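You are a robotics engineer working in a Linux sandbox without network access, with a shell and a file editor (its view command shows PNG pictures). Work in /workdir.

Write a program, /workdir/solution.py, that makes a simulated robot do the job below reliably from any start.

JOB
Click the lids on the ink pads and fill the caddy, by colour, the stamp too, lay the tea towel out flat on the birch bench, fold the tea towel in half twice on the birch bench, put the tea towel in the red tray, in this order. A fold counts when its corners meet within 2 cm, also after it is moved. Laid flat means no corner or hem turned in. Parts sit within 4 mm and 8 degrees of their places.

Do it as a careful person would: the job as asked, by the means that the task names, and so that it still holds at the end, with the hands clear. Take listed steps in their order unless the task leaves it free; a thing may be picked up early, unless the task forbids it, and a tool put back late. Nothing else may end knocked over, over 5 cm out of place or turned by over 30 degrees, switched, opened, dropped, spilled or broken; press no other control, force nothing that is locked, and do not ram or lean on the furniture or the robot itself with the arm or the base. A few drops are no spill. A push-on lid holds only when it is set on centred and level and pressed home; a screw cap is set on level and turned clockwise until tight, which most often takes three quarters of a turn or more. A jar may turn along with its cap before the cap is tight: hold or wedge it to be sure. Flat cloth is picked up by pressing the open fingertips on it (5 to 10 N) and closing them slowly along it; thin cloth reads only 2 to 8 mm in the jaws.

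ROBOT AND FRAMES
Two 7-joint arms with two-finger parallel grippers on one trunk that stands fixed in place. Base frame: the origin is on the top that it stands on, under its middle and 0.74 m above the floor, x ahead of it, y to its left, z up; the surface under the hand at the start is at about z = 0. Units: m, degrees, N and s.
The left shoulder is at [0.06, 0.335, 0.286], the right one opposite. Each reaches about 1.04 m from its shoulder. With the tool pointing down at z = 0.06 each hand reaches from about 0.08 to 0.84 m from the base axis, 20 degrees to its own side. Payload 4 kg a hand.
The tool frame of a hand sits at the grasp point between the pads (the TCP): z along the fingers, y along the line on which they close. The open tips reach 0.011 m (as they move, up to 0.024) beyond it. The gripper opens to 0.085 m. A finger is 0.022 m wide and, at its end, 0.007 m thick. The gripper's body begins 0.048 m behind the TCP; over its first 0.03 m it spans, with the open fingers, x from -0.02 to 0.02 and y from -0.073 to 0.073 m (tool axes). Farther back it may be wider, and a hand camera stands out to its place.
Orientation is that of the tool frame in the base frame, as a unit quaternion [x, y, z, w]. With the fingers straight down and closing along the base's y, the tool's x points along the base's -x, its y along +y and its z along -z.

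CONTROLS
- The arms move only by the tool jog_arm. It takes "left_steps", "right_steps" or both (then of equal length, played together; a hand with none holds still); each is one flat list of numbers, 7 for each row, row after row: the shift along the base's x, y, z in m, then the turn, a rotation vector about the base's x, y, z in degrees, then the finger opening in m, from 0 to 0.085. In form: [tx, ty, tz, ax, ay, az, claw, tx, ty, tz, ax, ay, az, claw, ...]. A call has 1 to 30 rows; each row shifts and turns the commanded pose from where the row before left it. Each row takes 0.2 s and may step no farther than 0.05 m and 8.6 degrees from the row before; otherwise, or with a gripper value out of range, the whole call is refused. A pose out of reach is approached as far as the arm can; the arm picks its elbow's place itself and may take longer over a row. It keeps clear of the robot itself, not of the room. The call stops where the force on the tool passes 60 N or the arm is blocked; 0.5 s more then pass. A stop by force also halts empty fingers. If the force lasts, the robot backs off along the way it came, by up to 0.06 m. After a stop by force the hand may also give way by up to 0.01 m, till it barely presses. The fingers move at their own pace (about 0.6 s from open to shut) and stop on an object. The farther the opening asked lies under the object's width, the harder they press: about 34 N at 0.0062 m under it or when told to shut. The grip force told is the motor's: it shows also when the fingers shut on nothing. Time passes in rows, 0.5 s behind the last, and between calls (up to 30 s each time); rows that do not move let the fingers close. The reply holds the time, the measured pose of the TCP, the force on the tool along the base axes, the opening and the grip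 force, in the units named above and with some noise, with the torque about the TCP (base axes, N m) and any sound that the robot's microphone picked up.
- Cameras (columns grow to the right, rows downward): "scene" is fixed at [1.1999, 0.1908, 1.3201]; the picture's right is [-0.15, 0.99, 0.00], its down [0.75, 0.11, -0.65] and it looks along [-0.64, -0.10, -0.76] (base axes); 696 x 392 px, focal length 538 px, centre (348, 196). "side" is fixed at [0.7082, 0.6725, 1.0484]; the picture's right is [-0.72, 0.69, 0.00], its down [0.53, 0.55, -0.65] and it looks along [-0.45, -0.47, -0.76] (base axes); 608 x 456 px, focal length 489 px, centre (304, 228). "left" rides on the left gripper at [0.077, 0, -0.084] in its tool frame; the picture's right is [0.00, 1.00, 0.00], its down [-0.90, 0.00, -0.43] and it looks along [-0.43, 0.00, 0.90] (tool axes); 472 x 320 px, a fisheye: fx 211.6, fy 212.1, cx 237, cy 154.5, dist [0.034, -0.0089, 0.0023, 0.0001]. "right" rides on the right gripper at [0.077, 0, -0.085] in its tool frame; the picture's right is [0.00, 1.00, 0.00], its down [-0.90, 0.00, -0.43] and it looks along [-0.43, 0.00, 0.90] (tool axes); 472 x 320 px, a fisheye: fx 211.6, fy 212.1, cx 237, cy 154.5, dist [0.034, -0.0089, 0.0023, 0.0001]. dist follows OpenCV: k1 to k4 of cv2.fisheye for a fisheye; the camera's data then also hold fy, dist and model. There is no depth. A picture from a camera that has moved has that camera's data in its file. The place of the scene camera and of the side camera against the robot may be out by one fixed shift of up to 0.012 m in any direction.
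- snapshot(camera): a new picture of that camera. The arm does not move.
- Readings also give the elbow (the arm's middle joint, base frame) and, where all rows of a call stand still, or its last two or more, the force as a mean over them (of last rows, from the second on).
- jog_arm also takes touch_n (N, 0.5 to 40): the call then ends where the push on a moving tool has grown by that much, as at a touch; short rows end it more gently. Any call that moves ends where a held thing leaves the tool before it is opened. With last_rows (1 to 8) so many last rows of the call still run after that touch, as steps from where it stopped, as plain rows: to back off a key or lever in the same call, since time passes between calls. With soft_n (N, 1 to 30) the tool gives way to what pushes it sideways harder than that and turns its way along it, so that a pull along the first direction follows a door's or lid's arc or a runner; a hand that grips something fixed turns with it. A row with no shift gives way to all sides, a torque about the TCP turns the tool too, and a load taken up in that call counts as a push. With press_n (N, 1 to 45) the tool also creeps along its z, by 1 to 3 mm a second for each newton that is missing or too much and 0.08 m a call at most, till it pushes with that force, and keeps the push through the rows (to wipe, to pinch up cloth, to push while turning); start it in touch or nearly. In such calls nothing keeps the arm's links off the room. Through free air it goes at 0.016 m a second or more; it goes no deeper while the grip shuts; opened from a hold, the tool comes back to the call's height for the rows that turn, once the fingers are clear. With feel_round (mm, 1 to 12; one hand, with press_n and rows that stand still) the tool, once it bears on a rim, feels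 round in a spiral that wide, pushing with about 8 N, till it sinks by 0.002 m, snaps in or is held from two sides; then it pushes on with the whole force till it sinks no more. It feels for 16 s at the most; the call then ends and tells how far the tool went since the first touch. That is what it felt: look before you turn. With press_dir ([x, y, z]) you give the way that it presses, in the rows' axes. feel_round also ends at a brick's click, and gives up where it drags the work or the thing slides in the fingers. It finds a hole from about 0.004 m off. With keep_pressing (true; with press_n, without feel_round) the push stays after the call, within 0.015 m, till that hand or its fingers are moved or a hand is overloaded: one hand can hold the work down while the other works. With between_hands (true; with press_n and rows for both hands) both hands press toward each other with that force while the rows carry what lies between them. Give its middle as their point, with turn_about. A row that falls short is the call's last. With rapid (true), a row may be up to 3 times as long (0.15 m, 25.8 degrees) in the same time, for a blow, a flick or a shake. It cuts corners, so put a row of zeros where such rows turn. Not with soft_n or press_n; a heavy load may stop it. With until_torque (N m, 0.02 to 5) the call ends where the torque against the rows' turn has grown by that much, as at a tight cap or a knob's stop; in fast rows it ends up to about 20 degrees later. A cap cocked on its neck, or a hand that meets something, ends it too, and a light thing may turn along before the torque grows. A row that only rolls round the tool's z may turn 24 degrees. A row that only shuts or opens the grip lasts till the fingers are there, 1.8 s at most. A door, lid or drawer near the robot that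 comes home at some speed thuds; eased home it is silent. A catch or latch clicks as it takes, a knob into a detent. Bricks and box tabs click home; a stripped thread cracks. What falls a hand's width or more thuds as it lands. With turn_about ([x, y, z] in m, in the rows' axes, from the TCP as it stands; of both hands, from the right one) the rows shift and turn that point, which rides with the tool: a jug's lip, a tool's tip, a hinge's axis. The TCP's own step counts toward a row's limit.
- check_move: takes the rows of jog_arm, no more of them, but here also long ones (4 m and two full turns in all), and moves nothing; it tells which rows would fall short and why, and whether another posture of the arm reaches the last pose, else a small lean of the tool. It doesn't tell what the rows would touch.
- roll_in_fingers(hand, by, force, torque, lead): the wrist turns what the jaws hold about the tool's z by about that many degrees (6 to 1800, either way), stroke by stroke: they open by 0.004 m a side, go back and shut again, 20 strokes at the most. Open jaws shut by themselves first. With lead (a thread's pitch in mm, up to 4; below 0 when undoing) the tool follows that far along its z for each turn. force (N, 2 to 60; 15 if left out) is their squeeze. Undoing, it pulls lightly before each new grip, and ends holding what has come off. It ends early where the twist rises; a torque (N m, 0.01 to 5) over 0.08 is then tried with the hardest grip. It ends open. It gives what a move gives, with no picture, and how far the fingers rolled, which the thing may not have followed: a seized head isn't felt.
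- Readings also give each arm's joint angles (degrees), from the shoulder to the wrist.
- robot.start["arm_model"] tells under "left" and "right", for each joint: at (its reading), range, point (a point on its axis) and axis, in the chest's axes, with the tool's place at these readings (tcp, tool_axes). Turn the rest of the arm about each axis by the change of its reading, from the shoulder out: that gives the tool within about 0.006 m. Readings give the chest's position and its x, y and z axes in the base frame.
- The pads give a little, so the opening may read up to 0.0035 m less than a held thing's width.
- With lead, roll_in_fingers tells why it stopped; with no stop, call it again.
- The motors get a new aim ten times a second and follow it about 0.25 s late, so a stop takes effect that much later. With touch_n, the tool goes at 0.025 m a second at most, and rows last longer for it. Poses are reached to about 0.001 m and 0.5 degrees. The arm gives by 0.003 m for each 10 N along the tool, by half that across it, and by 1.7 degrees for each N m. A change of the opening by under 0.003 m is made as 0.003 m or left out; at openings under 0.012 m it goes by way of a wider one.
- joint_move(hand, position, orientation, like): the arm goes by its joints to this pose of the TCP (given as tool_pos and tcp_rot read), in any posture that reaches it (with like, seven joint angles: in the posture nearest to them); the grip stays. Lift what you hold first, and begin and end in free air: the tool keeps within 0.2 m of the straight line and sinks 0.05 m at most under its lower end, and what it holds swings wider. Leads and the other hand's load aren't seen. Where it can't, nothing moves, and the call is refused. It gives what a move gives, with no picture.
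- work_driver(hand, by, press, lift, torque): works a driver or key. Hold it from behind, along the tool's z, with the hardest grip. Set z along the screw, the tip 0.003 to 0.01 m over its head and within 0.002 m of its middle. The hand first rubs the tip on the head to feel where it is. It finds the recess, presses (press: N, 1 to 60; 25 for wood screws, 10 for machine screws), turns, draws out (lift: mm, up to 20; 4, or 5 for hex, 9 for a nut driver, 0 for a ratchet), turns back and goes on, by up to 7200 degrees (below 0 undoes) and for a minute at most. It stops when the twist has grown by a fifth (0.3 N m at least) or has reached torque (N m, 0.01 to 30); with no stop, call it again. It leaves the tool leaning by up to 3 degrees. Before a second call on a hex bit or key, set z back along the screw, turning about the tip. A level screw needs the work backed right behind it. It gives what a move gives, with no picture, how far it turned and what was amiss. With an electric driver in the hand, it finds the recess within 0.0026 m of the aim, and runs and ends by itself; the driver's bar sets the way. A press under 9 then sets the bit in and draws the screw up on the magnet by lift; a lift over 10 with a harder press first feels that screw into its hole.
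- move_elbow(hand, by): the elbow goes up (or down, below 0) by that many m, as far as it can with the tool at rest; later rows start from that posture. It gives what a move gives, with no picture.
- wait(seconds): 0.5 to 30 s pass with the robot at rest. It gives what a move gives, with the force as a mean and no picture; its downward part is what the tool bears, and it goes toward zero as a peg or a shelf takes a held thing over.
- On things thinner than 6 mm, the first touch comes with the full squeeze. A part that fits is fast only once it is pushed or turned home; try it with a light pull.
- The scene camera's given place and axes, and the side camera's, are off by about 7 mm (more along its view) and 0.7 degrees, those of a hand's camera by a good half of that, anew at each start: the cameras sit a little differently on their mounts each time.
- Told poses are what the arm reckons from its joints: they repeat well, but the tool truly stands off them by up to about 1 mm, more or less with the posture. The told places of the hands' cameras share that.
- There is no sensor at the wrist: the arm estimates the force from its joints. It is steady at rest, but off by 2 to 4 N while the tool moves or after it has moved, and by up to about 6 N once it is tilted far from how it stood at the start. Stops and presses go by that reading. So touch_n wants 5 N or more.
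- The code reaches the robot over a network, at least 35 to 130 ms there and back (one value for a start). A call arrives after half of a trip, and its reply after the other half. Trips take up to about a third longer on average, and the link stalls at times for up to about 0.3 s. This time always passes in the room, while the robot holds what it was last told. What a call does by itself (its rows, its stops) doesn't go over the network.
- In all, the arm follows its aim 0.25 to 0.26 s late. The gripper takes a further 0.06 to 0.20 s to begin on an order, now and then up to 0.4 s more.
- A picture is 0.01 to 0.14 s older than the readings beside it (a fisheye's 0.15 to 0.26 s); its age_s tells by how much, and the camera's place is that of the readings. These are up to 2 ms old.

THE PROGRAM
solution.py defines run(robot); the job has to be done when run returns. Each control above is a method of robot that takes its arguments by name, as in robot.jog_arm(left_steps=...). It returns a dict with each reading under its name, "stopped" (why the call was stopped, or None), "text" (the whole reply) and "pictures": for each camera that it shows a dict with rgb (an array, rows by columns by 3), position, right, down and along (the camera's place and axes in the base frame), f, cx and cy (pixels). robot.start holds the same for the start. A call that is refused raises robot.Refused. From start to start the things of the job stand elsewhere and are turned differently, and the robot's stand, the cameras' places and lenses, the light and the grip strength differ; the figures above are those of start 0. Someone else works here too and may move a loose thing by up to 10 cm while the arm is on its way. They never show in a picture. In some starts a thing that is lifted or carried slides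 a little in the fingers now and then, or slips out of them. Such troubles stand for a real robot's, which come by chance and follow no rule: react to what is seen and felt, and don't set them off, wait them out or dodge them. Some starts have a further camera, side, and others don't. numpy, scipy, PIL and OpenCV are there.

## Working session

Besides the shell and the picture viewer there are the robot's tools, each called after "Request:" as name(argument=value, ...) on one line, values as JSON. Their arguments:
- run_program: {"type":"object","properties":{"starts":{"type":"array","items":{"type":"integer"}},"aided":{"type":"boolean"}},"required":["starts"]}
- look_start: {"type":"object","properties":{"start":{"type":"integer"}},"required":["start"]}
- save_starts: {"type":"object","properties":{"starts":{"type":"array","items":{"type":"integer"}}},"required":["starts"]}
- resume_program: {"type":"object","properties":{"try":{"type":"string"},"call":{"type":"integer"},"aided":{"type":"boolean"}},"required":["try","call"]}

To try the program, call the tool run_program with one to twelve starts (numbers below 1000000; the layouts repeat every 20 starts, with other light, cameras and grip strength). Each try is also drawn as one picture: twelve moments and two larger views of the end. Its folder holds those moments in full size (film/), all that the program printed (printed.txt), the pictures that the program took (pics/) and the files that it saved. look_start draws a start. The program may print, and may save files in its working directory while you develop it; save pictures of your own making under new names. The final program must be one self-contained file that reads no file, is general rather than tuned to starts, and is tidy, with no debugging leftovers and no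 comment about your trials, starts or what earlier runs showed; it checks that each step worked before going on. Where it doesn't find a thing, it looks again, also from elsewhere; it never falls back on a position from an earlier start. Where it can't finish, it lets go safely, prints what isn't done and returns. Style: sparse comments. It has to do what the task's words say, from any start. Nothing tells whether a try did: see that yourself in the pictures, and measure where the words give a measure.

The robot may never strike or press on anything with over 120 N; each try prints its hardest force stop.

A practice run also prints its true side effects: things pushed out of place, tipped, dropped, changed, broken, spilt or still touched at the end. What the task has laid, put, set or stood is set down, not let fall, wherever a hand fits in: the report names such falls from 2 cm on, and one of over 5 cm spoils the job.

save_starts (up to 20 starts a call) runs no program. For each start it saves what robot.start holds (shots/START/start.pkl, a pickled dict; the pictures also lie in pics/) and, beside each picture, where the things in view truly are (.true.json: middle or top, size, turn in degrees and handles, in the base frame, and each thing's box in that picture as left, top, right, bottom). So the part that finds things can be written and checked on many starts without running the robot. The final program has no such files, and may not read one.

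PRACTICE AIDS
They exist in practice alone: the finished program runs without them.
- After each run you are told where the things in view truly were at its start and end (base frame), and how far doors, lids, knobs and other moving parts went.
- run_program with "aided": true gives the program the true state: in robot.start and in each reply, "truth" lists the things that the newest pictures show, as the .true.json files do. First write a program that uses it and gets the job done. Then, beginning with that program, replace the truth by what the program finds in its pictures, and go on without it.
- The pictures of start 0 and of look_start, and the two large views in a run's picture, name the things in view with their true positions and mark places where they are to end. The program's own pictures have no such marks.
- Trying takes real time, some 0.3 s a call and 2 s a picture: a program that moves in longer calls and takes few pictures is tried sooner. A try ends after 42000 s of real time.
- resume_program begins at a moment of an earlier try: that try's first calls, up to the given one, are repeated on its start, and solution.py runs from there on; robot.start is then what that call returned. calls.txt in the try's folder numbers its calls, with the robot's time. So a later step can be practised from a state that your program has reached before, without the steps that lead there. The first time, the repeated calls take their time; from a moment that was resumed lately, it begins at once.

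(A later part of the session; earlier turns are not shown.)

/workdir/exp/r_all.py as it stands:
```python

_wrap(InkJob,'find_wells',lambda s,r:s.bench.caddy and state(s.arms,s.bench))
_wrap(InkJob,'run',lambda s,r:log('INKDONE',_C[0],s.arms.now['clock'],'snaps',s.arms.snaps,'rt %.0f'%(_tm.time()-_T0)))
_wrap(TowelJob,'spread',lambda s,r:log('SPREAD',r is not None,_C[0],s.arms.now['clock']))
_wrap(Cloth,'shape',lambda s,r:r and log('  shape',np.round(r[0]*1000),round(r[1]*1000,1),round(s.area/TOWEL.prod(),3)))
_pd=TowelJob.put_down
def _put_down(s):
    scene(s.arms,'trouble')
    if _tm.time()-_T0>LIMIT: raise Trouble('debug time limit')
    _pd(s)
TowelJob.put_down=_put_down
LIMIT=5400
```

Request:
resume_program(try="053_start20", call=347, aided=true)

```text
start 20: the program ran to its end; ended at 1067 s after 202 calls; force stops 0; side effects: none; picture: runs/062_start20/film.png
truly, at the start (base frame, m): round ink pad middle [0.352, -0.387, 0.02], turned 90.0 degrees; round ink pad middle [0.413, -0.222, 0.02], turned -4.0 degrees; round ink pad middle [0.511, -0.285, 0.02], turned -10.0 degrees; round ink pad middle [0.349, -0.221, 0.02], turned -154.0 degrees; star stamp middle [0.41, -0.331, 0.031], turned 76.0 degrees; ink pad lid middle [0.472, -0.229, 0.014], turned 96.0 degrees; ink pad lid middle [0.418, -0.428, 0.014], turned -73.0 degrees; ink pad lid middle [0.352, -0.315, 0.014], turned -90.0 degrees; ink pad lid middle [0.523, -0.5, 0.008], turned -140.0 degrees; tea towel middle [0.275, 0.039, 0.023], its own corners [[0.381, 0.094, 0.001], [0.293, 0.033, 0.001], [0.182, 0.112, 0.001], [0.245, 0.072, 0.019]], 17% lying open; birch bench top [0.165, 0.03, 0.0], turned 90.0 degrees; towel tray top [0.301, 0.362, 0.004], turned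 81.0 degrees; ink board middle [0.36, -0.315, 0.003], turned 90.0 degrees; ink caddy middle [0.258, -0.315, 0.013], turned 90.0 degrees; red tray middle [0.301, 0.362, 0.018], turned 81.0 degrees
truly, at the end (base frame, m): round ink pad middle [0.285, -0.349, 0.026], turned 100.0 degrees; round ink pad middle [0.286, -0.283, 0.026], turned 25.0 degrees; round ink pad middle [0.231, -0.381, 0.026], turned 60.0 degrees; round ink pad middle [0.231, -0.249, 0.026], turned -165.0 degrees; star stamp middle [0.231, -0.315, 0.037], turned 76.0 degrees; ink pad lid middle [0.285, -0.349, 0.04], turned 106.0 degrees; ink pad lid middle [0.286, -0.283, 0.04], turned 11.0 degrees; ink pad lid middle [0.231, -0.381, 0.04], turned -30.0 degrees; ink pad lid middle [0.231, -0.249, 0.04], turned -148.0 degrees; tea towel middle [0.341, 0.059, 0.026], its own corners [[0.309, -0.013, 0.001], [0.311, 0.031, 0.007], [0.357, 0.029, 0.013], [0.318, 0.031, 0.001]], 17% lying open; birch bench top [0.165, 0.03, 0.0], turned 90.0 degrees; towel tray top [0.301, 0.362, 0.004], turned 81.0 degrees; red tray middle [0.301, 0.362, 0.018], turned 81.0 degrees; ink board middle [0.36, -0.315, 0.003], turned 90.0 degrees; ink caddy middle [0.258, -0.315, 0.013], turned 90.0 degrees
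```

```bash
cd /workdir && python3 dev/s.py 062 | head -80; wc -l src/*.py
```

```text
== 062_start20 RISE 13 (T 3)|g2.7/2.4|g2.4/2.4|LOW 163 5|c379[221 218 166 172] 2.4 0.26 (T 20)|RISE 17 (T 21)|*: T's lowest tip does not show.|*: T's lowest tip does not show.|*: T is not in sight.|*: T is not in sight.|st.361|st.428|st.435|st.444|st.401
  325 src/a_core.py
  323 src/b_sight.py
  118 src/c_bench.py
  388 src/d_ink.py
  118 src/e_cloth.py
  436 src/f_towel.py
   26 src/g_run.py
 1734 total
```

```bash
cd /workdir && cat src/g_run.py && cat exp/r_g2.py && cat ba.sh b.sh
```

```text
# ---------------------------------------------------------------- the whole job

def run(robot):
    arms, job = Arms(robot), None
    undone = "the caddy is not filled and the tea towel is not spread, folded or in the tray"
    try:
        bench = Bench(arms)
        ink = job = InkJob(arms, bench)
        ink.calibrate()
        ink.find_wells()
        ink.run()
        undone = "the tea towel is not folded in the tray"
        job = TowelJob(arms, bench)
        job.run()
        undone, job = "the caddy is no longer full", ink
        bench.park(OTHER[ink.hand])
        ink.run()
        bench.park(ink.hand)
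        print("The caddy is filled and the tea towel lies folded in the tray.")
    except Exception as trouble:
        print(f"Not done: {undone} ({trouble}).")
        if job is not None:
            with contextlib.suppress(Trouble):
                job.put_down()

def run(robot):
    a,b,t=restore(robot,STATE); b.edge=0.5633
    try:
        c=t.close_look(-0.025); t.corner_height(c); log(a.now['left_joint angles'])
        c=t.fold_again(c); t.corner_height(c); t.put_down()
        t.take_diagonal(); log('PRINT diagonal')
    except Trouble as e: log('TROUBLE',e); scene(a,'trouble')
    t.put_down()
#!/bin/bash
cd /workdir; ./b.sh src/*.py exp/dbg.py exp/dbg_ink.py exp/dbg_towel.py exp/r_all.py "$@"
#!/bin/bash
cd /workdir; cat "$@" > solution.py; python3 -m py_compile solution.py
```

```bash
cd /workdir && cat src/f_towel.py
```

```text
# ---------------------------------------------------------------- handling the towel

OVERHANG = 0.027            # with more, the lowest layer droops
SLANT = 50                  # of the fingers against the towel's length, in a grip by the faces
BITE = 0.024
LAYER = 0.0009              # the least that the jaws read for each layer
ROLL = 0.0025               # the half that lands on top slides out by twice this


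def abreast(hand, span, yaw, lean, turn, xy, height, pitch, curl=0.0):
    """The pose of one of two hands that mirror each other; curl stands the left one up, away from the wall."""
    curl *= hand == "left"
    rotation = turned(UP * (turn + curl)) * turned([0, pitch - curl / 4, 0]) * down(SIDE[hand] * yaw, lean - curl)
    return tip_pose(xy + heading(turn + 90) * SIDE[hand] * span / 2, height, rotation)


class TowelJob:
    def __init__(self, arms, bench):
        if bench.edge is None or bench.tray is None:
            raise Trouble("the bench's edge or the red tray is not in sight")
        self.arms, self.bench = arms, bench
        self.holding = set()
        self.tried = []

    def spot(self, back, aside=0.0):
        """So far from the bench's front edge and from the middle of the bare lane."""
        low, high = self.bench.lane()
        spare = max((high - low - TOWEL[1]) / 2 - 0.03, 0.0)
        return np.array([self.bench.edge - 0.01 - back, np.clip(0.0, (low + high) / 2 - spare, (low + high) / 2 + spare) + aside])

    # Looking

    def see(self, *stations, z=0.003):
        views = []
        for poses in stations:
            self.arms.go({h: [pose] for h, pose in poses.items()}, settle=1)
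            views += [self.arms.look(h) for h in poses]
        return cloth_on_bench(self.bench, views, z)

    def overview(self, *centres, height=0.38, z=0.003):
        return self.see(*[{h: lens_pose(centre + [0, SIDE[h] * 0.1], height, down(SIDE[h] * 90, 12)) for h in HANDS}
                          for centre in centres or [self.spot(0.235)]], z=z)

    def close_look(self, aside=0.0):
        self.arms.claw = dict.fromkeys(HANDS, 0.0)
        return self.overview(self.spot(0.34, aside), self.spot(0.1, aside), height=0.23)

    def find_edge(self):
        arms = self.arms
        arms.claw = dict.fromkeys(HANDS, OPEN)
        arms.go({h: [lens_pose(self.spot(0.06, SIDE[h] * 0.12), 0.3, down(SIDE[h] * 20, 20))] for h in HANDS}, settle=1)
        self.bench.sharpen_edge([arms.look(h) for h in HANDS])

    def find_tray(self):
        """Take the tray's place anew; returns the view of it."""
        self.arms.claw["left"] = OPEN
        for height in (0.33, 0.42, 0.5):
            above = lens_pose(self.bench.tray.centre + [0.02, 0], height, down(0, 10))
            self.arms.go({"left": [above], "right": [self.aside("right")]}, settle=1)
            view, before = self.arms.look("left"), self.bench.tray
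            if self.bench.see_tray("left", view) and norm(self.bench.tray.centre - before.centre) < 0.02:
                return view
        raise Trouble("the red tray is not in sight")

    def corner_height(self, cloth):
        """Of the far left corner, which ends on top: a low look along the diagonal shifts it outward."""
        outward = unit(cloth.box.axes.sum(0))
        tip = cloth.tip(outward)
        self.arms.claw["left"] = OPEN
        self.arms.go({"right": [self.aside("right")]})
        low = self.see({"left": lens_pose(tip - 0.22 * outward, 0.14, down(bearing(outward), -25))}, z=0.0)
        shift = (low.tip(outward, tip) - tip) @ outward
        self.arms.shift("left", UP * 0.1)
        return 0.14 * shift / (0.22 + shift)

    def aside(self, hand):
        return tip_pose(self.spot(0.13, SIDE[hand] * 0.38), 0.22, down(SIDE[hand] * 45))

    # Handling

    def carry(self, paths, **options):
        """Move, and notice if the cloth has left a hand."""
        reply = self.arms.go(paths, **options)
        lost = {h for h in self.holding if self.arms.gap(h) < 0.0007}
        self.holding -= lost
        if lost:
            raise Trouble("the tea towel is not in the fingers")
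        goals = {h: p + (self.arms.rot(h) if r is None else r).apply(UP * TIP) for h, (*_, (p, r)) in paths.items()}
        if "touch_n" not in options and (reply["stopped"] or any(norm(self.tips(h) - goals[h]) > 0.025 for h in paths)):
            raise Trouble("a hand did not get to its place")

    def sweep(self, stops, span, yaw, lean=0.0, turn=0.0, **options):
        self.carry({h: [abreast(h, span, yaw, lean, turn, *stop) for stop in stops] for h in HANDS}, **options)

    def pinch(self, grips, top=0.006):
        """grips: hand -> spot, rotation, opening."""
        arms = self.arms
        for hand, (_, _, opening) in grips.items():
            arms.claw[hand] = opening
        for height, speed in ((top + 0.065, 0.22), (top, 0.08)):
            self.carry({h: [tip_pose(spot, height, rotation)] for h, (spot, rotation, _) in grips.items()}, speed=speed)
        arms.rows({h: [np.r_[np.zeros(6), arms.claw[h]]] * 5 + [np.zeros(7)] * 2 for h in grips}, press_n=7)
        arms.claw.update(dict.fromkeys(grips, 0.0))
        if any(arms.now[h + "_grasp_force"] < 15 for h in grips):
            arms.wait(0.5)
        self.holding |= set(grips)
        self.carry({h: [(arms.aim[h][0] + UP * 0.03, None)] for h in grips})

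    def pinch_tips(self, cloth, tips, depth):
        grips = {}
        for hand, tip in tips.items():
            spot, inward, opening = cloth.straddle(tip, depth)
            way = -1 if abs(wrist_roll(hand, at(spot, TIP), down(bearing(-inward)))) < 155 else 1
            grips[hand] = spot, down(bearing(way * inward)), opening
        self.pinch(grips)

    def release(self, hands, opening=0.04, away=(0.0, 0.0)):
        self.arms.grip(hands, opening)
        self.holding -= set(hands)
        self.arms.follow({h: [(self.arms.aim[h][0] + at(away, z), None) for z in (0.02, 0.07)] for h in hands}, speed=0.12)

    def tips(self, hand):
        return self.arms.pos(hand) + self.arms.rot(hand).apply(UP * TIP)

    def span(self):
        return norm(self.tips("left") - self.tips("right"))

    def stretch(self, most):
        """Draw the hands apart till the cloth between them is taut."""
        step = unit(self.tips("left") - self.tips("right")) * (most - self.span()) / 2
        self.carry({h: [(self.arms.aim[h][0] + SIDE[h] * step, None)] for h in HANDS}, touch_n=5, speed=0.025)
        return self.span()

    def put_down(self):
        """Get both hands up and free, with the towel on the bench."""
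        arms, hands = self.arms, sorted(self.holding)
        arms.go({h: [(arms.aim[h][0] + UP * max(0.0, 0.14 - self.tips(h)[2]), None)] for h in HANDS}, speed=0.12)
        if hands:
            half = np.clip(self.span() / 2, 0.055, 0.09) * (len(hands) - 1)
            arms.go({h: [tip_pose(self.spot(0.22, SIDE[h] * half), z, down(SIDE[h] * 90, 40)) if h in hands else self.aside(h)
                         for z in (0.4, 0.05)] for h in HANDS}, speed=0.18)
            self.release(hands)

    # Spreading

    def take_from_tray(self):
        points, tray = cloth_in_tray(self.bench, self.find_tray()).points, self.bench.tray
        points = points[tray.depth(points) > 0.05]
        if len(points) < 300:
            raise Trouble("the tea towel is not in the tray")
        self.pinch({"left": (points.mean(0), down(bearing(tray.axes[1])), 0.05)}, 0.02)
        self.carry({"left": [tip_pose(self.spot(0.17, 0.17), 0.42, down(120))]})
        return "left"

    def take_heap(self):
        with contextlib.suppress(Trouble):
            return self.take_from_tray()
        cloth = self.overview()

        def merit(tip):
            room = [-Box(corners).depth(tip) for corners, _ in self.bench.obstacles()]
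            room += [norm(tip - SHOULDER[h][:2]) - 0.2 for h in HANDS] + [norm(tip - p) for p in self.tried[-2:]]
            room = min(*room, self.bench.edge + 0.01 - tip[0], tip[0] - 0.08, 0.04)
            return 3 * room + 0.1 * norm(tip - cloth.points.mean(0)) - np.sqrt(len(cloth.near(tip, 0.07)) * cloth.cell)

        tip = max((cloth.tip(heading(angle)) for angle in range(0, 360, 20)), key=merit)
        self.tried.append(tip)
        hand = "left" if tip[1] > 0.04 else "right"
        if norm(tip - SHOULDER[hand][:2]) < 0.29:
            hand = OTHER[hand]
        self.arms.go({OTHER[hand]: [self.aside(OTHER[hand])]})
        self.pinch_tips(cloth, {hand: tip}, 0.022)
        return hand

    def lowest_tip(self, holder, yaw, trail):
        """Let the towel hang and trail its lowest tip on the bench."""
        taker, side = OTHER[holder], SIDE[holder]
        path = [tip_pose(self.spot(back, side * y), z, down(side * yaw)) for back, y, z in trail]
        self.arms.claw[taker] = OPEN
        self.carry({holder: path[:2], taker: [self.aside(taker)] * 2})
        self.carry({holder: path[2:]}, speed=0.2)
        tip = self.spot(0.13, -side * 0.04)
        for height in (0.3, 0.26, 0.26):
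            above = np.array([max(tip[0], self.spot(0.17)[0]), tip[1]])
            cloth = self.see({taker: lens_pose(above, height, down(-side * 25, 18))})
            tip = cloth.tip(heading(-side * 25))
            if cloth.shows(tip) and norm(tip - above) < 0.1:
                break
        if norm(tip - self.tips(holder)[:2]) < 0.17:
            raise Trouble("the tea towel's lowest tip does not show")
        return cloth, {taker: tip}

    def take_lowest(self, holder):
        try:
            found = self.lowest_tip(holder, 150, [(0.2, 0.0, 0.4), (0.055, -0.07, 0.545), (0.27, 0.03, 0.33), (0.415, 0.1, 0.16)])
        except Trouble:
            if not self.holding:
                raise
            found = self.lowest_tip(holder, -15, [(0.3, 0.05, 0.33), (0.1, -0.06, 0.33), (0.28, 0.03, 0.13), (0.39, 0.09, 0.04)])
        self.pinch_tips(*found, 0.019)

    def take_diagonal(self):
        """Hand over hand, till the hands hold opposite corners."""
        for turn in range(9):
            try:
                holder = next(iter(self.holding), None) or self.take_heap()
                taker = OTHER[holder]
                self.take_lowest(holder)
                span = min(self.span(), 0.4)
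                self.sweep([(self.spot(0.2), 0.22, 0)], span, 90, turn=SIDE[holder] * 35)
                self.sweep([(self.spot(0.15, 0.03), 0.3, 0)], span, 90)
                if self.stretch(0.525) > 0.5 - 0.006 * turn:
                    return
                self.carry({h: [tip_pose(self.spot(back, SIDE[h] * y), z, down(SIDE[h] * 120))]
                            for h, back, y, z in ((taker, 0.17, 0.04, 0.36), (holder, 0.25, 0.16, 0.2))})
                self.release([holder], 0.06, [0, SIDE[holder] * 0.04])
            except Trouble as trouble:
                print(f"Trying again: {trouble}.")
                if len(self.holding) > 1 or turn % 2:
                    self.put_down()
        raise Trouble("two opposite corners of the tea towel were not found")

    def take_short_hem(self):
        """Trail the two hanging corners; the one that sticks out most ends the short hem of the nearer hand."""
        span = self.span() - 0.012
        self.sweep([(self.spot(0.35), 0.27, 0)], span, 90)
        self.sweep([(self.spot(0.16), 0.11, 10), (self.spot(0.065), 0.075, 20)], span, 90, 30, settle=1)
        tip = cloth_on_bench(self.bench, [self.arms.look(h) for h in HANDS]).tip(heading(180))
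        kept, free = sorted(HANDS, key=lambda h: norm(self.tips(h)[:2] - tip))
        self.carry({free: [tip_pose(self.spot(0.08, SIDE[free] * 0.2), 0.05, down(SIDE[free] * 90))],
                    kept: [tip_pose(self.tips(kept)[:2] - [0.01, 0], 0.06, down(SIDE[kept] * 90))]})
        self.release([free], 0.06)
        for depth in (0.016, 0.022):
            self.arms.claw[free] = OPEN
            cloth = self.see({free: lens_pose(tip, 0.27, down(SIDE[free] * 170, 15))})
            tip = cloth.tip(heading(180), tip)
            with contextlib.suppress(Trouble):
                return self.pinch_tips(cloth, {free: tip}, depth)
        raise Trouble("the tea towel's next corner is not in the fingers")

    def lay_out(self):
        """Held by a short hem: let it hang and draw it in over the bench's edge."""
        self.sweep([(self.spot(0.17), 0.22, 0), (self.spot(0.13), 0.44, 0)], 0.22, 135)
        span = self.stretch(TOWEL[1] + 0.005)
        if not -0.11 < span - TOWEL[1] < 0.0:
            raise Trouble("the hands do not hold a short hem")
        self.sweep([(self.spot(back), z, pitch) for back, z, pitch in (
            (-0.045, 0.43, -20), (-0.045, 0.31, -10), (0.255, 0.06, 0), (0.43, 0.016, 15))], span - 0.006, 135)
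        self.release(HANDS)
        return self.overview()

    def hang_over_edge(self, span):
        self.sweep([(self.spot(back), z, 0) for back, z in ((0.14, 0.45), (-0.045, 0.45), (-0.045, 0.31))], span, 90, SLANT - 5, speed=0.18)

    def turn_over(self, cloth):
        """Pinched corners stay creased: lay it out again by the faces of its far corners, and stroke those flat."""
        span, _ = self.take_far_end(cloth, 1)
        self.hang_over_edge(span)
        self.carry({h: [abreast(h, span, 70, 25, 0, self.spot(0.255), 0.07, 0), abreast(h, span, 45, 0, 0, self.spot(0.41), 0.02, 15)]
                    for h in HANDS})
        self.arms.grip(HANDS, 0.02)
        self.holding = set()
        self.carry({h: [abreast(h, span + wider, 45, 0, 0, self.spot(back), z, 15) for back, wider, z in (
            (0.42, 0.02, 0.007), (0.442, 0.07, 0.007), (0.43, 0.07, 0.07))] for h in HANDS}, speed=0.08)
        return self.overview()

    def stroke(self, hand, corner, outward):
        """The path of shut fingertips that skim outward over a corner."""
        yaw = min((bearing(outward) + k for k in (0, 90, 180, 270)), key=lambda y: abs(wrap(y - SIDE[hand] * 120)))
        ground = max(self.bench.ground(corner + outward * along, 0.015) for along in (-0.05, -0.02, 0.008))
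        path = []
        for along, z in ((-0.055, 0.05), (-0.05, 0.004), (0.008, 0.0035), (0.008, 0.05)):
            rotation = eased(hand, *tip_pose(corner + outward * along, z, down(yaw)))[1]
            path.append(tip_pose(corner + outward * along, ground + z + np.abs(rotation.as_matrix()[2, :2]) @ [0.011, 0.007], rotation))
        return path

    def smooth(self, cloth):
        """Brush down the corners that stand up or curl in."""
        if cloth.area < 0.65 * TOWEL.prod() or np.any(2 * cloth.box.half > TOWEL + 0.06) or abs(bearing(cloth.box.axes[0])) > 25:
            raise Trouble("the tea towel does not lie open")
        self.arms.claw = dict.fromkeys(HANDS, 0.0)
        for way in (1, -1):
            paths = {h: self.stroke(h, cloth.corner([way, SIDE[h]])[0], unit([way, SIDE[h]] @ cloth.box.axes)) for h in HANDS}
            self.carry({h: path[:1] for h, path in paths.items()})
            self.carry({h: path[1:] for h, path in paths.items()}, speed=0.07)
        return self.close_look()

    def spread(self):
        self.take_diagonal()
        self.take_short_hem()
        cloth = self.smooth(self.lay_out())
        for allowance in (0.0, 0.001, 0.002, 0.003, 0.003):
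            sides, missing = cloth.shape()
            short = np.repeat(TOWEL, 2) - sides
            flat = cloth.area > 0.975 * TOWEL.prod() and missing < 0.005 + allowance and short.max() < 0.009 + allowance
            if flat and self.corner_height(cloth) < 0.01 + allowance:
                return cloth
            if short[2:].min() > 0.016:
                raise Trouble("a long hem of the tea towel is turned in")
            cloth = self.smooth(self.turn_over(cloth))
        raise Trouble("the tea towel does not lie flat")

    # Folding

    def check_fold(self, cloth, size, allowance):
        """Layers that miss each other make the outline too large or notch its corners."""
        sides, missing = cloth.shape()
        excess = sides - np.repeat(size, 2)
        if np.any(excess > np.repeat(allowance, 2)) or excess.min() < -0.02 or missing > 0.011 or cloth.area < 0.92 * size.prod():
            raise Trouble("the corners of the tea towel do not meet")
        return cloth

    def fold_once(self, cloth):
        """Lift it by the middles of the short hems, so that the halves hang together, and lay it on its side."""
        corners = np.array([cloth.corner(q)[0] for q in QUADRANTS])
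        near, far = (pair.mean(0) + cloth.box.axes[1] * ROLL for pair in (corners[2:], corners[:2]))
        self.pinch({"left": (cloth.inside(near, far, 0.014), down(bearing(near - far)), 0.045),
                    "right": (cloth.inside(far, near, 0.014), down(bearing(far - near)), 0.045)})
        span, drop = self.span(), TOWEL[1] / 2
        self.carry({h: [(self.arms.aim[h][0] + UP * drop, None)] for h in HANDS}, speed=0.15)
        self.sweep([(self.spot(0.235, y), z, 0) for y, z in (
            (0.16, drop), (0.11, drop - 0.035), (0.04, drop - 0.055), (-0.04, 0.4 * drop), (-0.1, 0.012))], span, 90, turn=90, speed=0.13)
        self.release(HANDS, 0.025, [0, -0.035])
        return self.check_fold(self.close_look(-0.025), TOWEL / [1, 2], [0.016, 0.006])

    def slide_out(self, cloth):
        """Press on the far end and slide it a little over the bench's edge; tells the y of its corners."""
        arms = self.arms
        left, right = (cloth.corner(q)[0] for q in QUADRANTS[:2])
        middle, width, turn = (left + right) / 2, norm(left - right), bearing(left - right) - 90
        if width < 0.14 or abs(turn) > 35 or middle[0] < self.bench.edge - 0.22:
            raise Trouble("the tea towel's far end does not face the bench's edge")
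        low, high = self.bench.lane()
        span = width - 2 * max(0.018, low + 0.018 - right[1], left[1] - high + 0.03)
        goal = np.array([self.bench.edge + OVERHANG - 0.04, min(middle[1], high - 0.04 - width / 2)])
        arms.claw = dict.fromkeys(HANDS, 0.0)
        self.sweep([(middle - heading(turn) * 0.04, z, 0) for z in (0.06, 0.012)], span, 270, -12, turn)
        steps = {h: (goal + [0, SIDE[h] * span / 2] - self.tips(h)[:2]) / 14 for h in HANDS}
        arms.rows({h: [np.zeros(7)] * 9 + [np.r_[steps[h], np.zeros(5)]] * 14 for h in HANDS}, press_n=6)
        self.carry({h: [(arms.aim[h][0] + UP * 0.06, None)] for h in HANDS})
        return {h: goal[1] + SIDE[h] * width / 2 for h in HANDS}

    def take_far_end(self, cloth, layers):
        """Clamp both far corners by their faces; tells the span and how much cloth lies beyond the fingertips."""
        arms, sides = self.arms, self.slide_out(cloth)

        def pose(hand, x, y, z, gap=OPEN):
            rotation = turned([0, 52, 0]) * down(SIDE[hand] * 90, SLANT)
            lower_tip = rotation.apply([0, -SIDE[hand] * gap / 2, finger_reach(gap)])
            return np.array([self.bench.edge + x, sides[hand] + SIDE[hand] * (y - BITE), z]) - lower_tip, rotation

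        arms.claw = dict.fromkeys(HANDS, OPEN)
        self.carry({h: [pose(h, 0.028, 0.05, 0.05)] for h in HANDS})
        self.carry({h: [pose(h, 0.025, 0.05, -0.036), pose(h, 0.012, 0.04, -0.036)] for h in HANDS}, speed=0.1)
        for out in (0.012, 0.015, 0.019):
            self.carry({h: [pose(h, out, 0, -0.036)] for h in HANDS}, speed=0.08, settle=1)
            if not arms.follow({h: [pose(h, out, 0, 0.007)] for h in HANDS}, touch_n=8, speed=0.025)["stopped"]:
                break
        else:
            self.carry({h: [pose(h, 0.06, 0.05, z) for z in (-0.036, 0.1)] for h in HANDS}, speed=0.1)
            raise Trouble("the fingers do not get past the bench's edge")
        gaps = np.linspace(OPEN, 0, 8)
        ways = {h: np.diff([pose(h, out, 0, 0.007, gap)[0] for gap in [*gaps, 0, 0, 0]], axis=0) for h in HANDS}
        arms.rows({h: [np.r_[step, 0, 0, 0, gap] for step, gap in zip(ways[h], [*gaps, 0, 0])] for h in HANDS})
        arms.claw = dict.fromkeys(HANDS, 0.0)
        self.holding = set(HANDS)
        log([(arms.gap(h), arms.now[h + "_grasp_force"]) for h in HANDS])
        if not all(layers * LAYER <= arms.gap(h) < 0.014 for h in HANDS):
            self.slip_off()
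            raise Trouble("not all layers of the tea towel are in the fingers")
        span, start = self.span(), (self.tips("left") + self.tips("right"))[:2] / 2
        self.sweep([(start - [0.05, 0], 0.14, 30), (start - [0.1, 0], 0.27, 10)], span, 90, SLANT, speed=0.15)
        log([(arms.gap(h), arms.now[h + "_grasp_force"]) for h in HANDS])
        if arms.gap("left") < layers * LAYER or arms.gap("right") < 0.8 * layers * LAYER:
            raise Trouble("a layer of the tea towel has slipped out of the fingers")
        return span, OVERHANG - out

    def slip_off(self):
        """Draw the fingers out of a grip by the faces."""
        arms = self.arms
        arms.grip(HANDS, max(map(arms.gap, HANDS)) + 0.012)
        self.holding = set()
        arms.go({h: [(arms.aim[h][0] - arms.rot(h).apply(UP * back) + UP * z, None) for back, z in ((0.037, 0.0), (0.05, 0.04))]
                 for h in HANDS}, speed=0.08)

    def fold_again(self, cloth):
        """Hang it by the far end, draw the lower half in over the edge and bring the held end back onto the other."""
        span, free = self.take_far_end(cloth, 2)
        for allowance in (0.0, 0.002, 0.004):
            self.hang_over_edge(span)
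            self.sweep([(self.spot(back), z, 0) for back, z in ((0.335, 0.27), (0.32, 0.2), (0.275, 0.13))],
                       span, 90, SLANT - 5, speed=0.18, settle=1)
            lower = cloth_on_bench(self.bench, [self.arms.look(h) for h in HANDS], 0.004, self.tips("left")[0] + 0.02)
            (left, notch), (right, _) = map(lower.corner, QUADRANTS[:2])
            log('  LOWER', left, right, norm(left - right), notch)
            if abs(norm(left - right) - TOWEL[1] / 2) < 0.006 + allowance and notch < 0.006 + allowance and left[0] < self.bench.edge - 0.015:
                break
        else:
            raise Trouble("the layers of the tea towel have shifted")
        turn = bearing(left - right) - 90
        goal = (left + right) / 2 - heading(turn) * (free + 0.001) + heading(turn + 90) * 0.005
        self.sweep([(goal - heading(turn) * 0.03, 0.07, 35), (goal, 0.026, 45)], span, 90, SLANT, turn, speed=0.08)
        self.slip_off()
        return self.check_fold(self.overview(goal - [0.09, 0], height=0.26, z=0.006), TOWEL / 2, [0.014, 0.012])

    def put_in_tray(self, cloth):
        tray, length = self.bench.tray, TOWEL[0] / 2
        (span, _), turn = self.take_far_end(cloth, 4), 0.85 * bearing(tray.axes[0])
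        self.sweep([(tray.centre + heading(turn) * x, *rest) for x, *rest in (
            (-0.11, length + 0.06, 0, 10), (-0.115, length + 0.005, 0, 10), (-0.05, 0.8 * length, 15, 12),
            (0.035, 0.5 * length, 35, 25), (0.072, 0.06, 40, 35))], span, 90, SLANT - 5, turn, speed=0.15)
        self.slip_off()
        cloth = cloth_in_tray(self.bench, self.find_tray())
        excess = np.sort(2 * cloth.box.half)[::-1] - TOWEL / 2
        log('TRAY', excess * 1000, cloth.corner(QUADRANTS[0])[1] * 1000, cloth.area / TOWEL.prod(), self.bench.tray.depth(cloth.line).min())
        if np.any(np.abs(excess) > [0.013, 0.015]) or cloth.corner(QUADRANTS[0])[1] > 0.012 or self.bench.tray.depth(cloth.line).min() < 0.002:
            raise Trouble("the tea towel does not lie folded in the tray")

    # The job

    def run(self):
        self.find_edge()
        for attempt in range(8):
            try:
                folded = self.fold_again(self.fold_once(self.spread()))
                if self.corner_height(folded) > 0.015 + 0.003 * attempt:
                    raise Trouble("the top corner of the tea towel stands up")
                self.find_tray()
                self.put_in_tray(folded)
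                return
            except Trouble as trouble:
                print(f"Starting on the tea towel again: {trouble}.")
                self.put_down()
        raise Trouble("the tea towel would not stay folded")
```

```bash
cd /workdir && cat src/a_core.py
```

```text
"""Caps the ink pads, fills the caddy, then spreads, folds and trays the tea towel."""
import contextlib
import itertools

import cv2
import numpy as np
from scipy import ndimage, optimize
from scipy.spatial.transform import Rotation as Rot

HANDS = ("left", "right")
SIDE = {"left": 1.0, "right": -1.0}
OTHER = {"left": "right", "right": "left"}
OPEN = 0.085
UP = np.array([0.0, 0.0, 1.0])
SHOULDER = {h: np.array([0.06, 0.335 * SIDE[h], 0.286]) for h in HANDS}
WRIST = 0.31                # from the wrist's centre to the TCP
ARM_SPAN = (0.262, 0.72)    # from the shoulder to the wrist's centre
UPPER_ARM, FOREARM = 0.42, 0.314
WRIST_BEND = 112
TIP = 0.0235                # from the TCP to the shut fingertips
LENS = np.array([0.077, 0.0, -0.085])


class Trouble(Exception):
    """A step did not work."""


# ---------------------------------------------------------------- geometry

def norm(v):
    return float(np.linalg.norm(v))


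def unit(v):
    return np.asarray(v, float) / max(norm(v), 1e-9)


def at(xy, z):
    return np.array([xy[0], xy[1], z], float)


def heading(deg):
    return np.array([np.cos(np.radians(deg)), np.sin(np.radians(deg))])


def bearing(v):
    return float(np.degrees(np.arctan2(v[1], v[0])))


def wrap(deg, period=360.0):
    return (deg + period / 2) % period - period / 2


def down(yaw=0.0, lean=0.0):
    """Fingers down; a positive lean swings the tips toward the camera's side."""
    return Rot.from_euler("ZY", [yaw, 180.0 + lean], degrees=True)


def turned(rotvec):
    return Rot.from_rotvec(rotvec, degrees=True)


def finger_reach(gap):
    return float(np.interp(gap, [0.02, 0.037, 0.055, 0.065, 0.085], [TIP, 0.0225, 0.0194, 0.0172, 0.0106]))


def arm_vector(hand, position, rotation):
    return position - rotation.apply(UP * WRIST) - SHOULDER[hand]


def yaw_and_tilt(rotation):
    back = -rotation.apply(UP)
    tilt = unit(np.cross(UP, back)) * np.degrees(np.arccos(np.clip(back[2], -1, 1)))
    return bearing(-(turned(-tilt) * rotation).apply([1, 0, 0])), tilt


def wrist_roll(hand, position, rotation):
    """How far the last joint is from the middle of its range."""
    return wrap(yaw_and_tilt(rotation)[0] - bearing(arm_vector(hand, position, rotation)) - SIDE[hand] * 167)


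def overreach(hand, position, rotation):
    """1 if the wrist is too far from the shoulder or bent too much, -1 if too near or almost straight, else 0."""
    arm = arm_vector(hand, position, rotation)
    span, out = norm(arm), unit(arm)
    if not ARM_SPAN[0] < span < ARM_SPAN[1]:
        return np.sign(span - 0.5)
    up, along = unit(UP - out * out[2]), (UPPER_ARM ** 2 - FOREARM ** 2 + span ** 2) / (2 * span)
    forearm = unit(arm - out * along - up * np.sqrt(UPPER_ARM ** 2 - along ** 2))
    if forearm @ rotation.apply(UP) < np.cos(np.radians(WRIST_BEND)):
        return 1
    return -int(np.cross(forearm, rotation.apply(UP)) @ np.cross(up, out) < 0.2)


def reachable(hand, position, rotation):
    return not overreach(hand, position, rotation) and abs(wrist_roll(hand, position, rotation)) < 160


def eased(hand, position, rotation):
    """The pose, tilted about the fingertips as far as the arm needs to reach it."""
    tip = position + rotation.apply(UP * TIP)
    for _ in range(60):
        way = overreach(hand, position, rotation)
        if not way:
            break
        rotation = turned(way * unit(np.cross(rotation.apply(UP), arm_vector(hand, position, rotation)))) * rotation
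        position = tip - rotation.apply(UP * TIP)
    return position, rotation


def tip_pose(xy, height, rotation):
    return at(xy, height) - rotation.apply(UP * TIP), rotation


def lens_pose(xy, height, rotation):
    return at(xy, height) - rotation.apply(LENS), rotation


class View:
    """A picture with its camera model."""

    def __init__(self, pic, mount=np.zeros(6)):
        self.rgb = np.asarray(pic["rgb"], np.float32)
        self.told = np.array([pic[k] for k in ("position", "right", "down", "along")], float)
        self.f = np.array([pic["f"], pic.get("fy", pic["f"])], float)
        self.c = np.array([pic["cx"], pic["cy"]], float) - 0.5
        self.fisheye = pic.get("model") == "fisheye"
        self.dist = np.array(pic["dist"], float)[:4] if self.fisheye else np.zeros(4)
        self.clear = np.ones(self.rgb.shape[:2], bool)
        self.hand = None
        self.remount(mount)

    def remount(self, mount):
        self.pos = self.told[0] + mount[:3] @ self.told[1:]
        self.axes = Rot.from_rotvec(mount[3:]).as_matrix() @ self.told[1:]

    def _bend(self, t):
        k, s = self.dist, t * t
        return t * (1 + s * (k[0] + s * (k[1] + s * (k[2] + s * k[3]))))

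    def project(self, points):
        q = (np.asarray(points, float) - self.pos) @ self.axes.T
        if not self.fisheye:
            return q[..., :2] / np.maximum(q[..., 2:], 1e-3) * self.f + self.c
        r = np.maximum(np.hypot(q[..., 0], q[..., 1]), 1e-9)
        scale = self._bend(np.arctan2(r, q[..., 2])) / r
        return q[..., :2] * scale[..., None] * self.f + self.c

    def rays(self, pixels):
        m = (np.asarray(pixels, float) - self.c) / self.f
        r = np.maximum(np.linalg.norm(m, axis=-1, keepdims=True), 1e-9)
        t = r if self.fisheye else np.arctan(r)
        for _ in range(6 if self.fisheye else 0):
            t = t * r / self._bend(t)
        return np.concatenate([m / r * np.sin(t), np.cos(t)], -1) @ self.axes

    def on_plane(self, pixels, z):
        d = self.rays(pixels)
        return self.pos + d * (z - self.pos[2]) / np.minimum(d[..., 2:], -1e-3)

    def hide_robot(self, hand, readings):
        """Mask the rim of the lens, this hand's fingers, the trunk and the arms."""
        self.hand = hand
        rays = self.rays(np.dstack(np.indices(self.clear.shape)[::-1]))
        hidden = (rays @ self.axes[2] < 0.48).astype(np.uint8)
        balls = [(UP * z, 0.06) for z in np.arange(0.0, 0.5, 0.05)]
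        for h in HANDS:
            tcp, rot = np.array(readings[h + "_tool_pos"]), Rot.from_quat(readings[h + "_tcp_rot"])
            gap = readings[h + "_finger_gap"]
            y, z = gap / 2, finger_reach(gap)
            frames = [(0.011, y, y + 0.008, z), (0.012, y, y + 0.016, z - 0.034),
                      (0.016, y - 0.002, y + 0.031, z - 0.042), (0.021, 0.005, 0.075, -0.075), (0.021, 0.005, 0.075, -0.11)]
            blocks = [[(i * x, s * w, d) for x, *ys, d in pair for w in ys for i in (-1, 1)]
                      for pair in zip(frames, frames[1:]) for s in (-1, 1)]
            blocks.append(list(itertools.product((-0.036, 0.036), (-0.04, 0.04), (-0.066, -0.11))))
            for block in blocks:
                corners = tcp + rot.apply(block)
                if h == hand or np.all((corners - self.pos) @ self.axes[2] > 0):
                    cv2.fillConvexPoly(hidden, cv2.convexHull(np.int32(self.project(corners) + 0.5)), 1)
            balls += [(at(SHOULDER[h], z), 0.08) for z in np.arange(0.0, 0.35, 0.05)]
            if h != hand:
                wrist, elbow = tcp - rot.apply(UP * WRIST), np.array(readings[h + "_elbow"])
                balls += [(tcp - rot.apply(UP * d), 0.03 + 0.2 * d) for d in np.linspace(0.09, WRIST, 7)]
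                balls += [(tcp + rot.apply(LENS - UP * 0.015), 0.04)]
                balls += [(p, 0.085) for p in np.linspace(wrist, elbow, 8)]
        for centre, radius in balls:
            distance = max(norm(centre - self.pos), radius * 1.05)
            hidden[rays @ unit(centre - self.pos) > np.sqrt(1 - (radius / distance) ** 2)] = 1
        self.clear = cv2.dilate(hidden, np.ones((7, 7))) == 0


# ---------------------------------------------------------------- the robot

class Arms:
    """Absolute moves and pictures on top of the robot's relative rows."""

    def __init__(self, robot):
        self.robot = robot
        self.now = dict(robot.start)
        self.aim = {h: (self.pos(h), self.rot(h)) for h in HANDS}
        self.snaps = 0
        self.mount = {h: np.zeros(6) for h in HANDS}
        self.claw = {h: 0.0 if self.now[h + "_grasp_force"] > 5 else min(OPEN, self.gap(h)) for h in HANDS}

    def pos(self, hand):
        return np.array(self.now[hand + "_tool_pos"], float)

    def rot(self, hand):
        return Rot.from_quat(self.now[hand + "_tcp_rot"])

    def gap(self, hand):
        return float(self.now[hand + "_finger_gap"])

    def force(self, hand):
        return np.array(self.now[hand + "_ft_force"], float)

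    def call(self, name, **args):
        try:
            reply = getattr(self.robot, name)(**args)
        except self.robot.Refused as refusal:
            raise Trouble(f"the robot refused {name}: {refusal}") from refusal
        self.now.update(reply)
        self.snaps += sum("heard" in line and "snap" in line for line in reply["text"].splitlines())
        return reply

    def look(self, hand):
        view = View(self.call("snapshot", camera=hand)["pictures"][hand], self.mount[hand])
        view.hide_robot(hand, self.now)
        return view

    def wait(self, seconds):
        return self.call("wait", seconds=seconds)

    def rows(self, rows, **options):
        count = len(next(iter(rows.values())))
        for i in range(0, count, 30):
            steps = {h + "_steps": [float(x) for x in np.ravel(r[i:i + 30])] for h, r in rows.items()}
            reply = self.call("jog_arm", **steps, **options)
            for h, r in rows.items():
                self._track(h, r[i:i + 30], bool(reply["stopped"]) or "press_n" in options)
            if reply["stopped"]:
                break
        return reply

    def _track(self, hand, rows, lost):
        """Follow the commanded pose, which the next rows start from."""
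        p, r = self.aim[hand]
        for row in rows:
            p, r = p + row[:3], Rot.from_rotvec(row[3:6], degrees=True) * r
        miss, turn = self.pos(hand) - p, (self.rot(hand) * r.inv()).as_rotvec()
        resting = norm(rows[-1][:3]) < 0.006 and norm(rows[-1][3:6]) < 1.5
        trust = float(lost or norm(self.force(hand)) < 7 and (resting or norm(miss) > 0.005))
        self.aim[hand] = (p + trust * miss, Rot.from_rotvec(trust * turn) * r)

    def follow(self, paths, speed=0.22, spin=40.0, settle=0, **options):
        """paths: hand -> list of (position, rotation or None); the hands pass them together."""
        rows = {h: [] for h in paths}
        last = {h: self.aim[h] for h in paths}
        for poses in zip(*paths.values()):
            legs = {}
            for h, (p, r) in zip(paths, poses):
                r = last[h][1] if r is None else r
                legs[h] = np.r_[p - last[h][0], (r * last[h][1].inv()).as_rotvec(degrees=True)]
                last[h] = (np.asarray(p, float), r)
            seconds = max(max(norm(d[:3]) / speed, norm(d[3:]) / spin) for d in legs.values())
            n = max(1, int(np.ceil(seconds / 0.2)))
            for h, d in legs.items():
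                rows[h] += [np.r_[d / n, self.claw[h]]] * n
        return self.rows({h: r + [np.r_[np.zeros(6), self.claw[h]]] * settle for h, r in rows.items()}, **options)

    def go(self, paths, **options):
        """Like follow, but within the arms' reach and turning the way round that the wrists allow."""
        fine = {}
        for h, poses in paths.items():
            fine[h], (p0, r0) = [], self.aim[h]
            roll = -SIDE[h] * self.now[h + "_joint angles"][6]
            roll += wrap(wrist_roll(h, p0, r0) - roll)
            for p1, r1 in poses:
                p1, r1 = eased(h, np.asarray(p1, float), r0 if r1 is None else r1)
                (yaw0, tilt0), (yaw1, tilt1) = yaw_and_tilt(r0), yaw_and_tilt(r1)
                swing = wrist_roll(h, p1, r1) - roll
                swing += wrap(yaw1 - yaw0 - swing)
                fine[h] += [eased(h, p0 + (p1 - p0) * s, turned(tilt0 + (tilt1 - tilt0) * s) * down(yaw0 + swing * s))
                            for s in (1 / 3, 2 / 3, 1.0)]
                p0, r0, roll = p1, r1, wrist_roll(h, p1, r1)
        reply = self.follow(fine, **options)
        for h in paths:
            self.raise_elbow(h)
            self.unwind(h)
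        return reply

    def unwind(self, hand):
        """With the upper arm upright, joints 1 and 3 drift against each other; undo that while the hand is free."""
        like = list(self.now[hand + "_joint angles"])
        free = self.gap(hand) < self.claw[hand] * 1.05 + 0.0006 and self.pos(hand)[2] > 0.18
        if free and abs(like[2]) > (55 if abs(like[1]) < 15 else 95):
            like[:3] = wrap(like[0] - like[2]), like[1] * np.cos(np.radians(like[2])), 0
            with contextlib.suppress(Trouble):
                self.call("joint_move", hand=hand, position=self.pos(hand).tolist(),
                          orientation=self.rot(hand).as_quat().tolist(), like=[float(a) for a in like])
                self.aim[hand] = self.pos(hand), self.rot(hand)

    def raise_elbow(self, hand):
        """Turns of the wrist swing the elbow aside, toward the other arm too; put it back on top."""
        arm = unit(arm_vector(hand, self.pos(hand), self.rot(hand)))
        inward, elbow = SIDE[hand] * unit(np.cross(arm, UP)), self.now[hand + "_elbow"] - SHOULDER[hand]
        aside, above = elbow @ inward, elbow @ unit(UP - arm * arm[2])
        if aside > 0.07 or aside < -0.2:
            with contextlib.suppress(Trouble):
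                self.call("move_elbow", hand=hand, by=float(np.clip(np.hypot(aside, above) - above, 0.02, 0.3)))

    def move(self, hand, position, rotation=None, **options):
        return self.follow({hand: [(np.asarray(position, float), rotation)]}, **options)

    def shift(self, hand, delta, **options):
        return self.move(hand, self.aim[hand][0] + delta, **options)

    def grip(self, hands, opening, steps=1, hold=0, **options):
        rows = {}
        for h in [hands] if isinstance(hands, str) else hands:
            ramp = np.linspace(min(OPEN, max(self.gap(h), 0.0)), opening, steps + 1)[1:]
            rows[h] = [np.r_[np.zeros(6), g] for g in list(ramp) + [opening] * hold]
            self.claw[h] = opening
        return self.rows(rows, **options)
```

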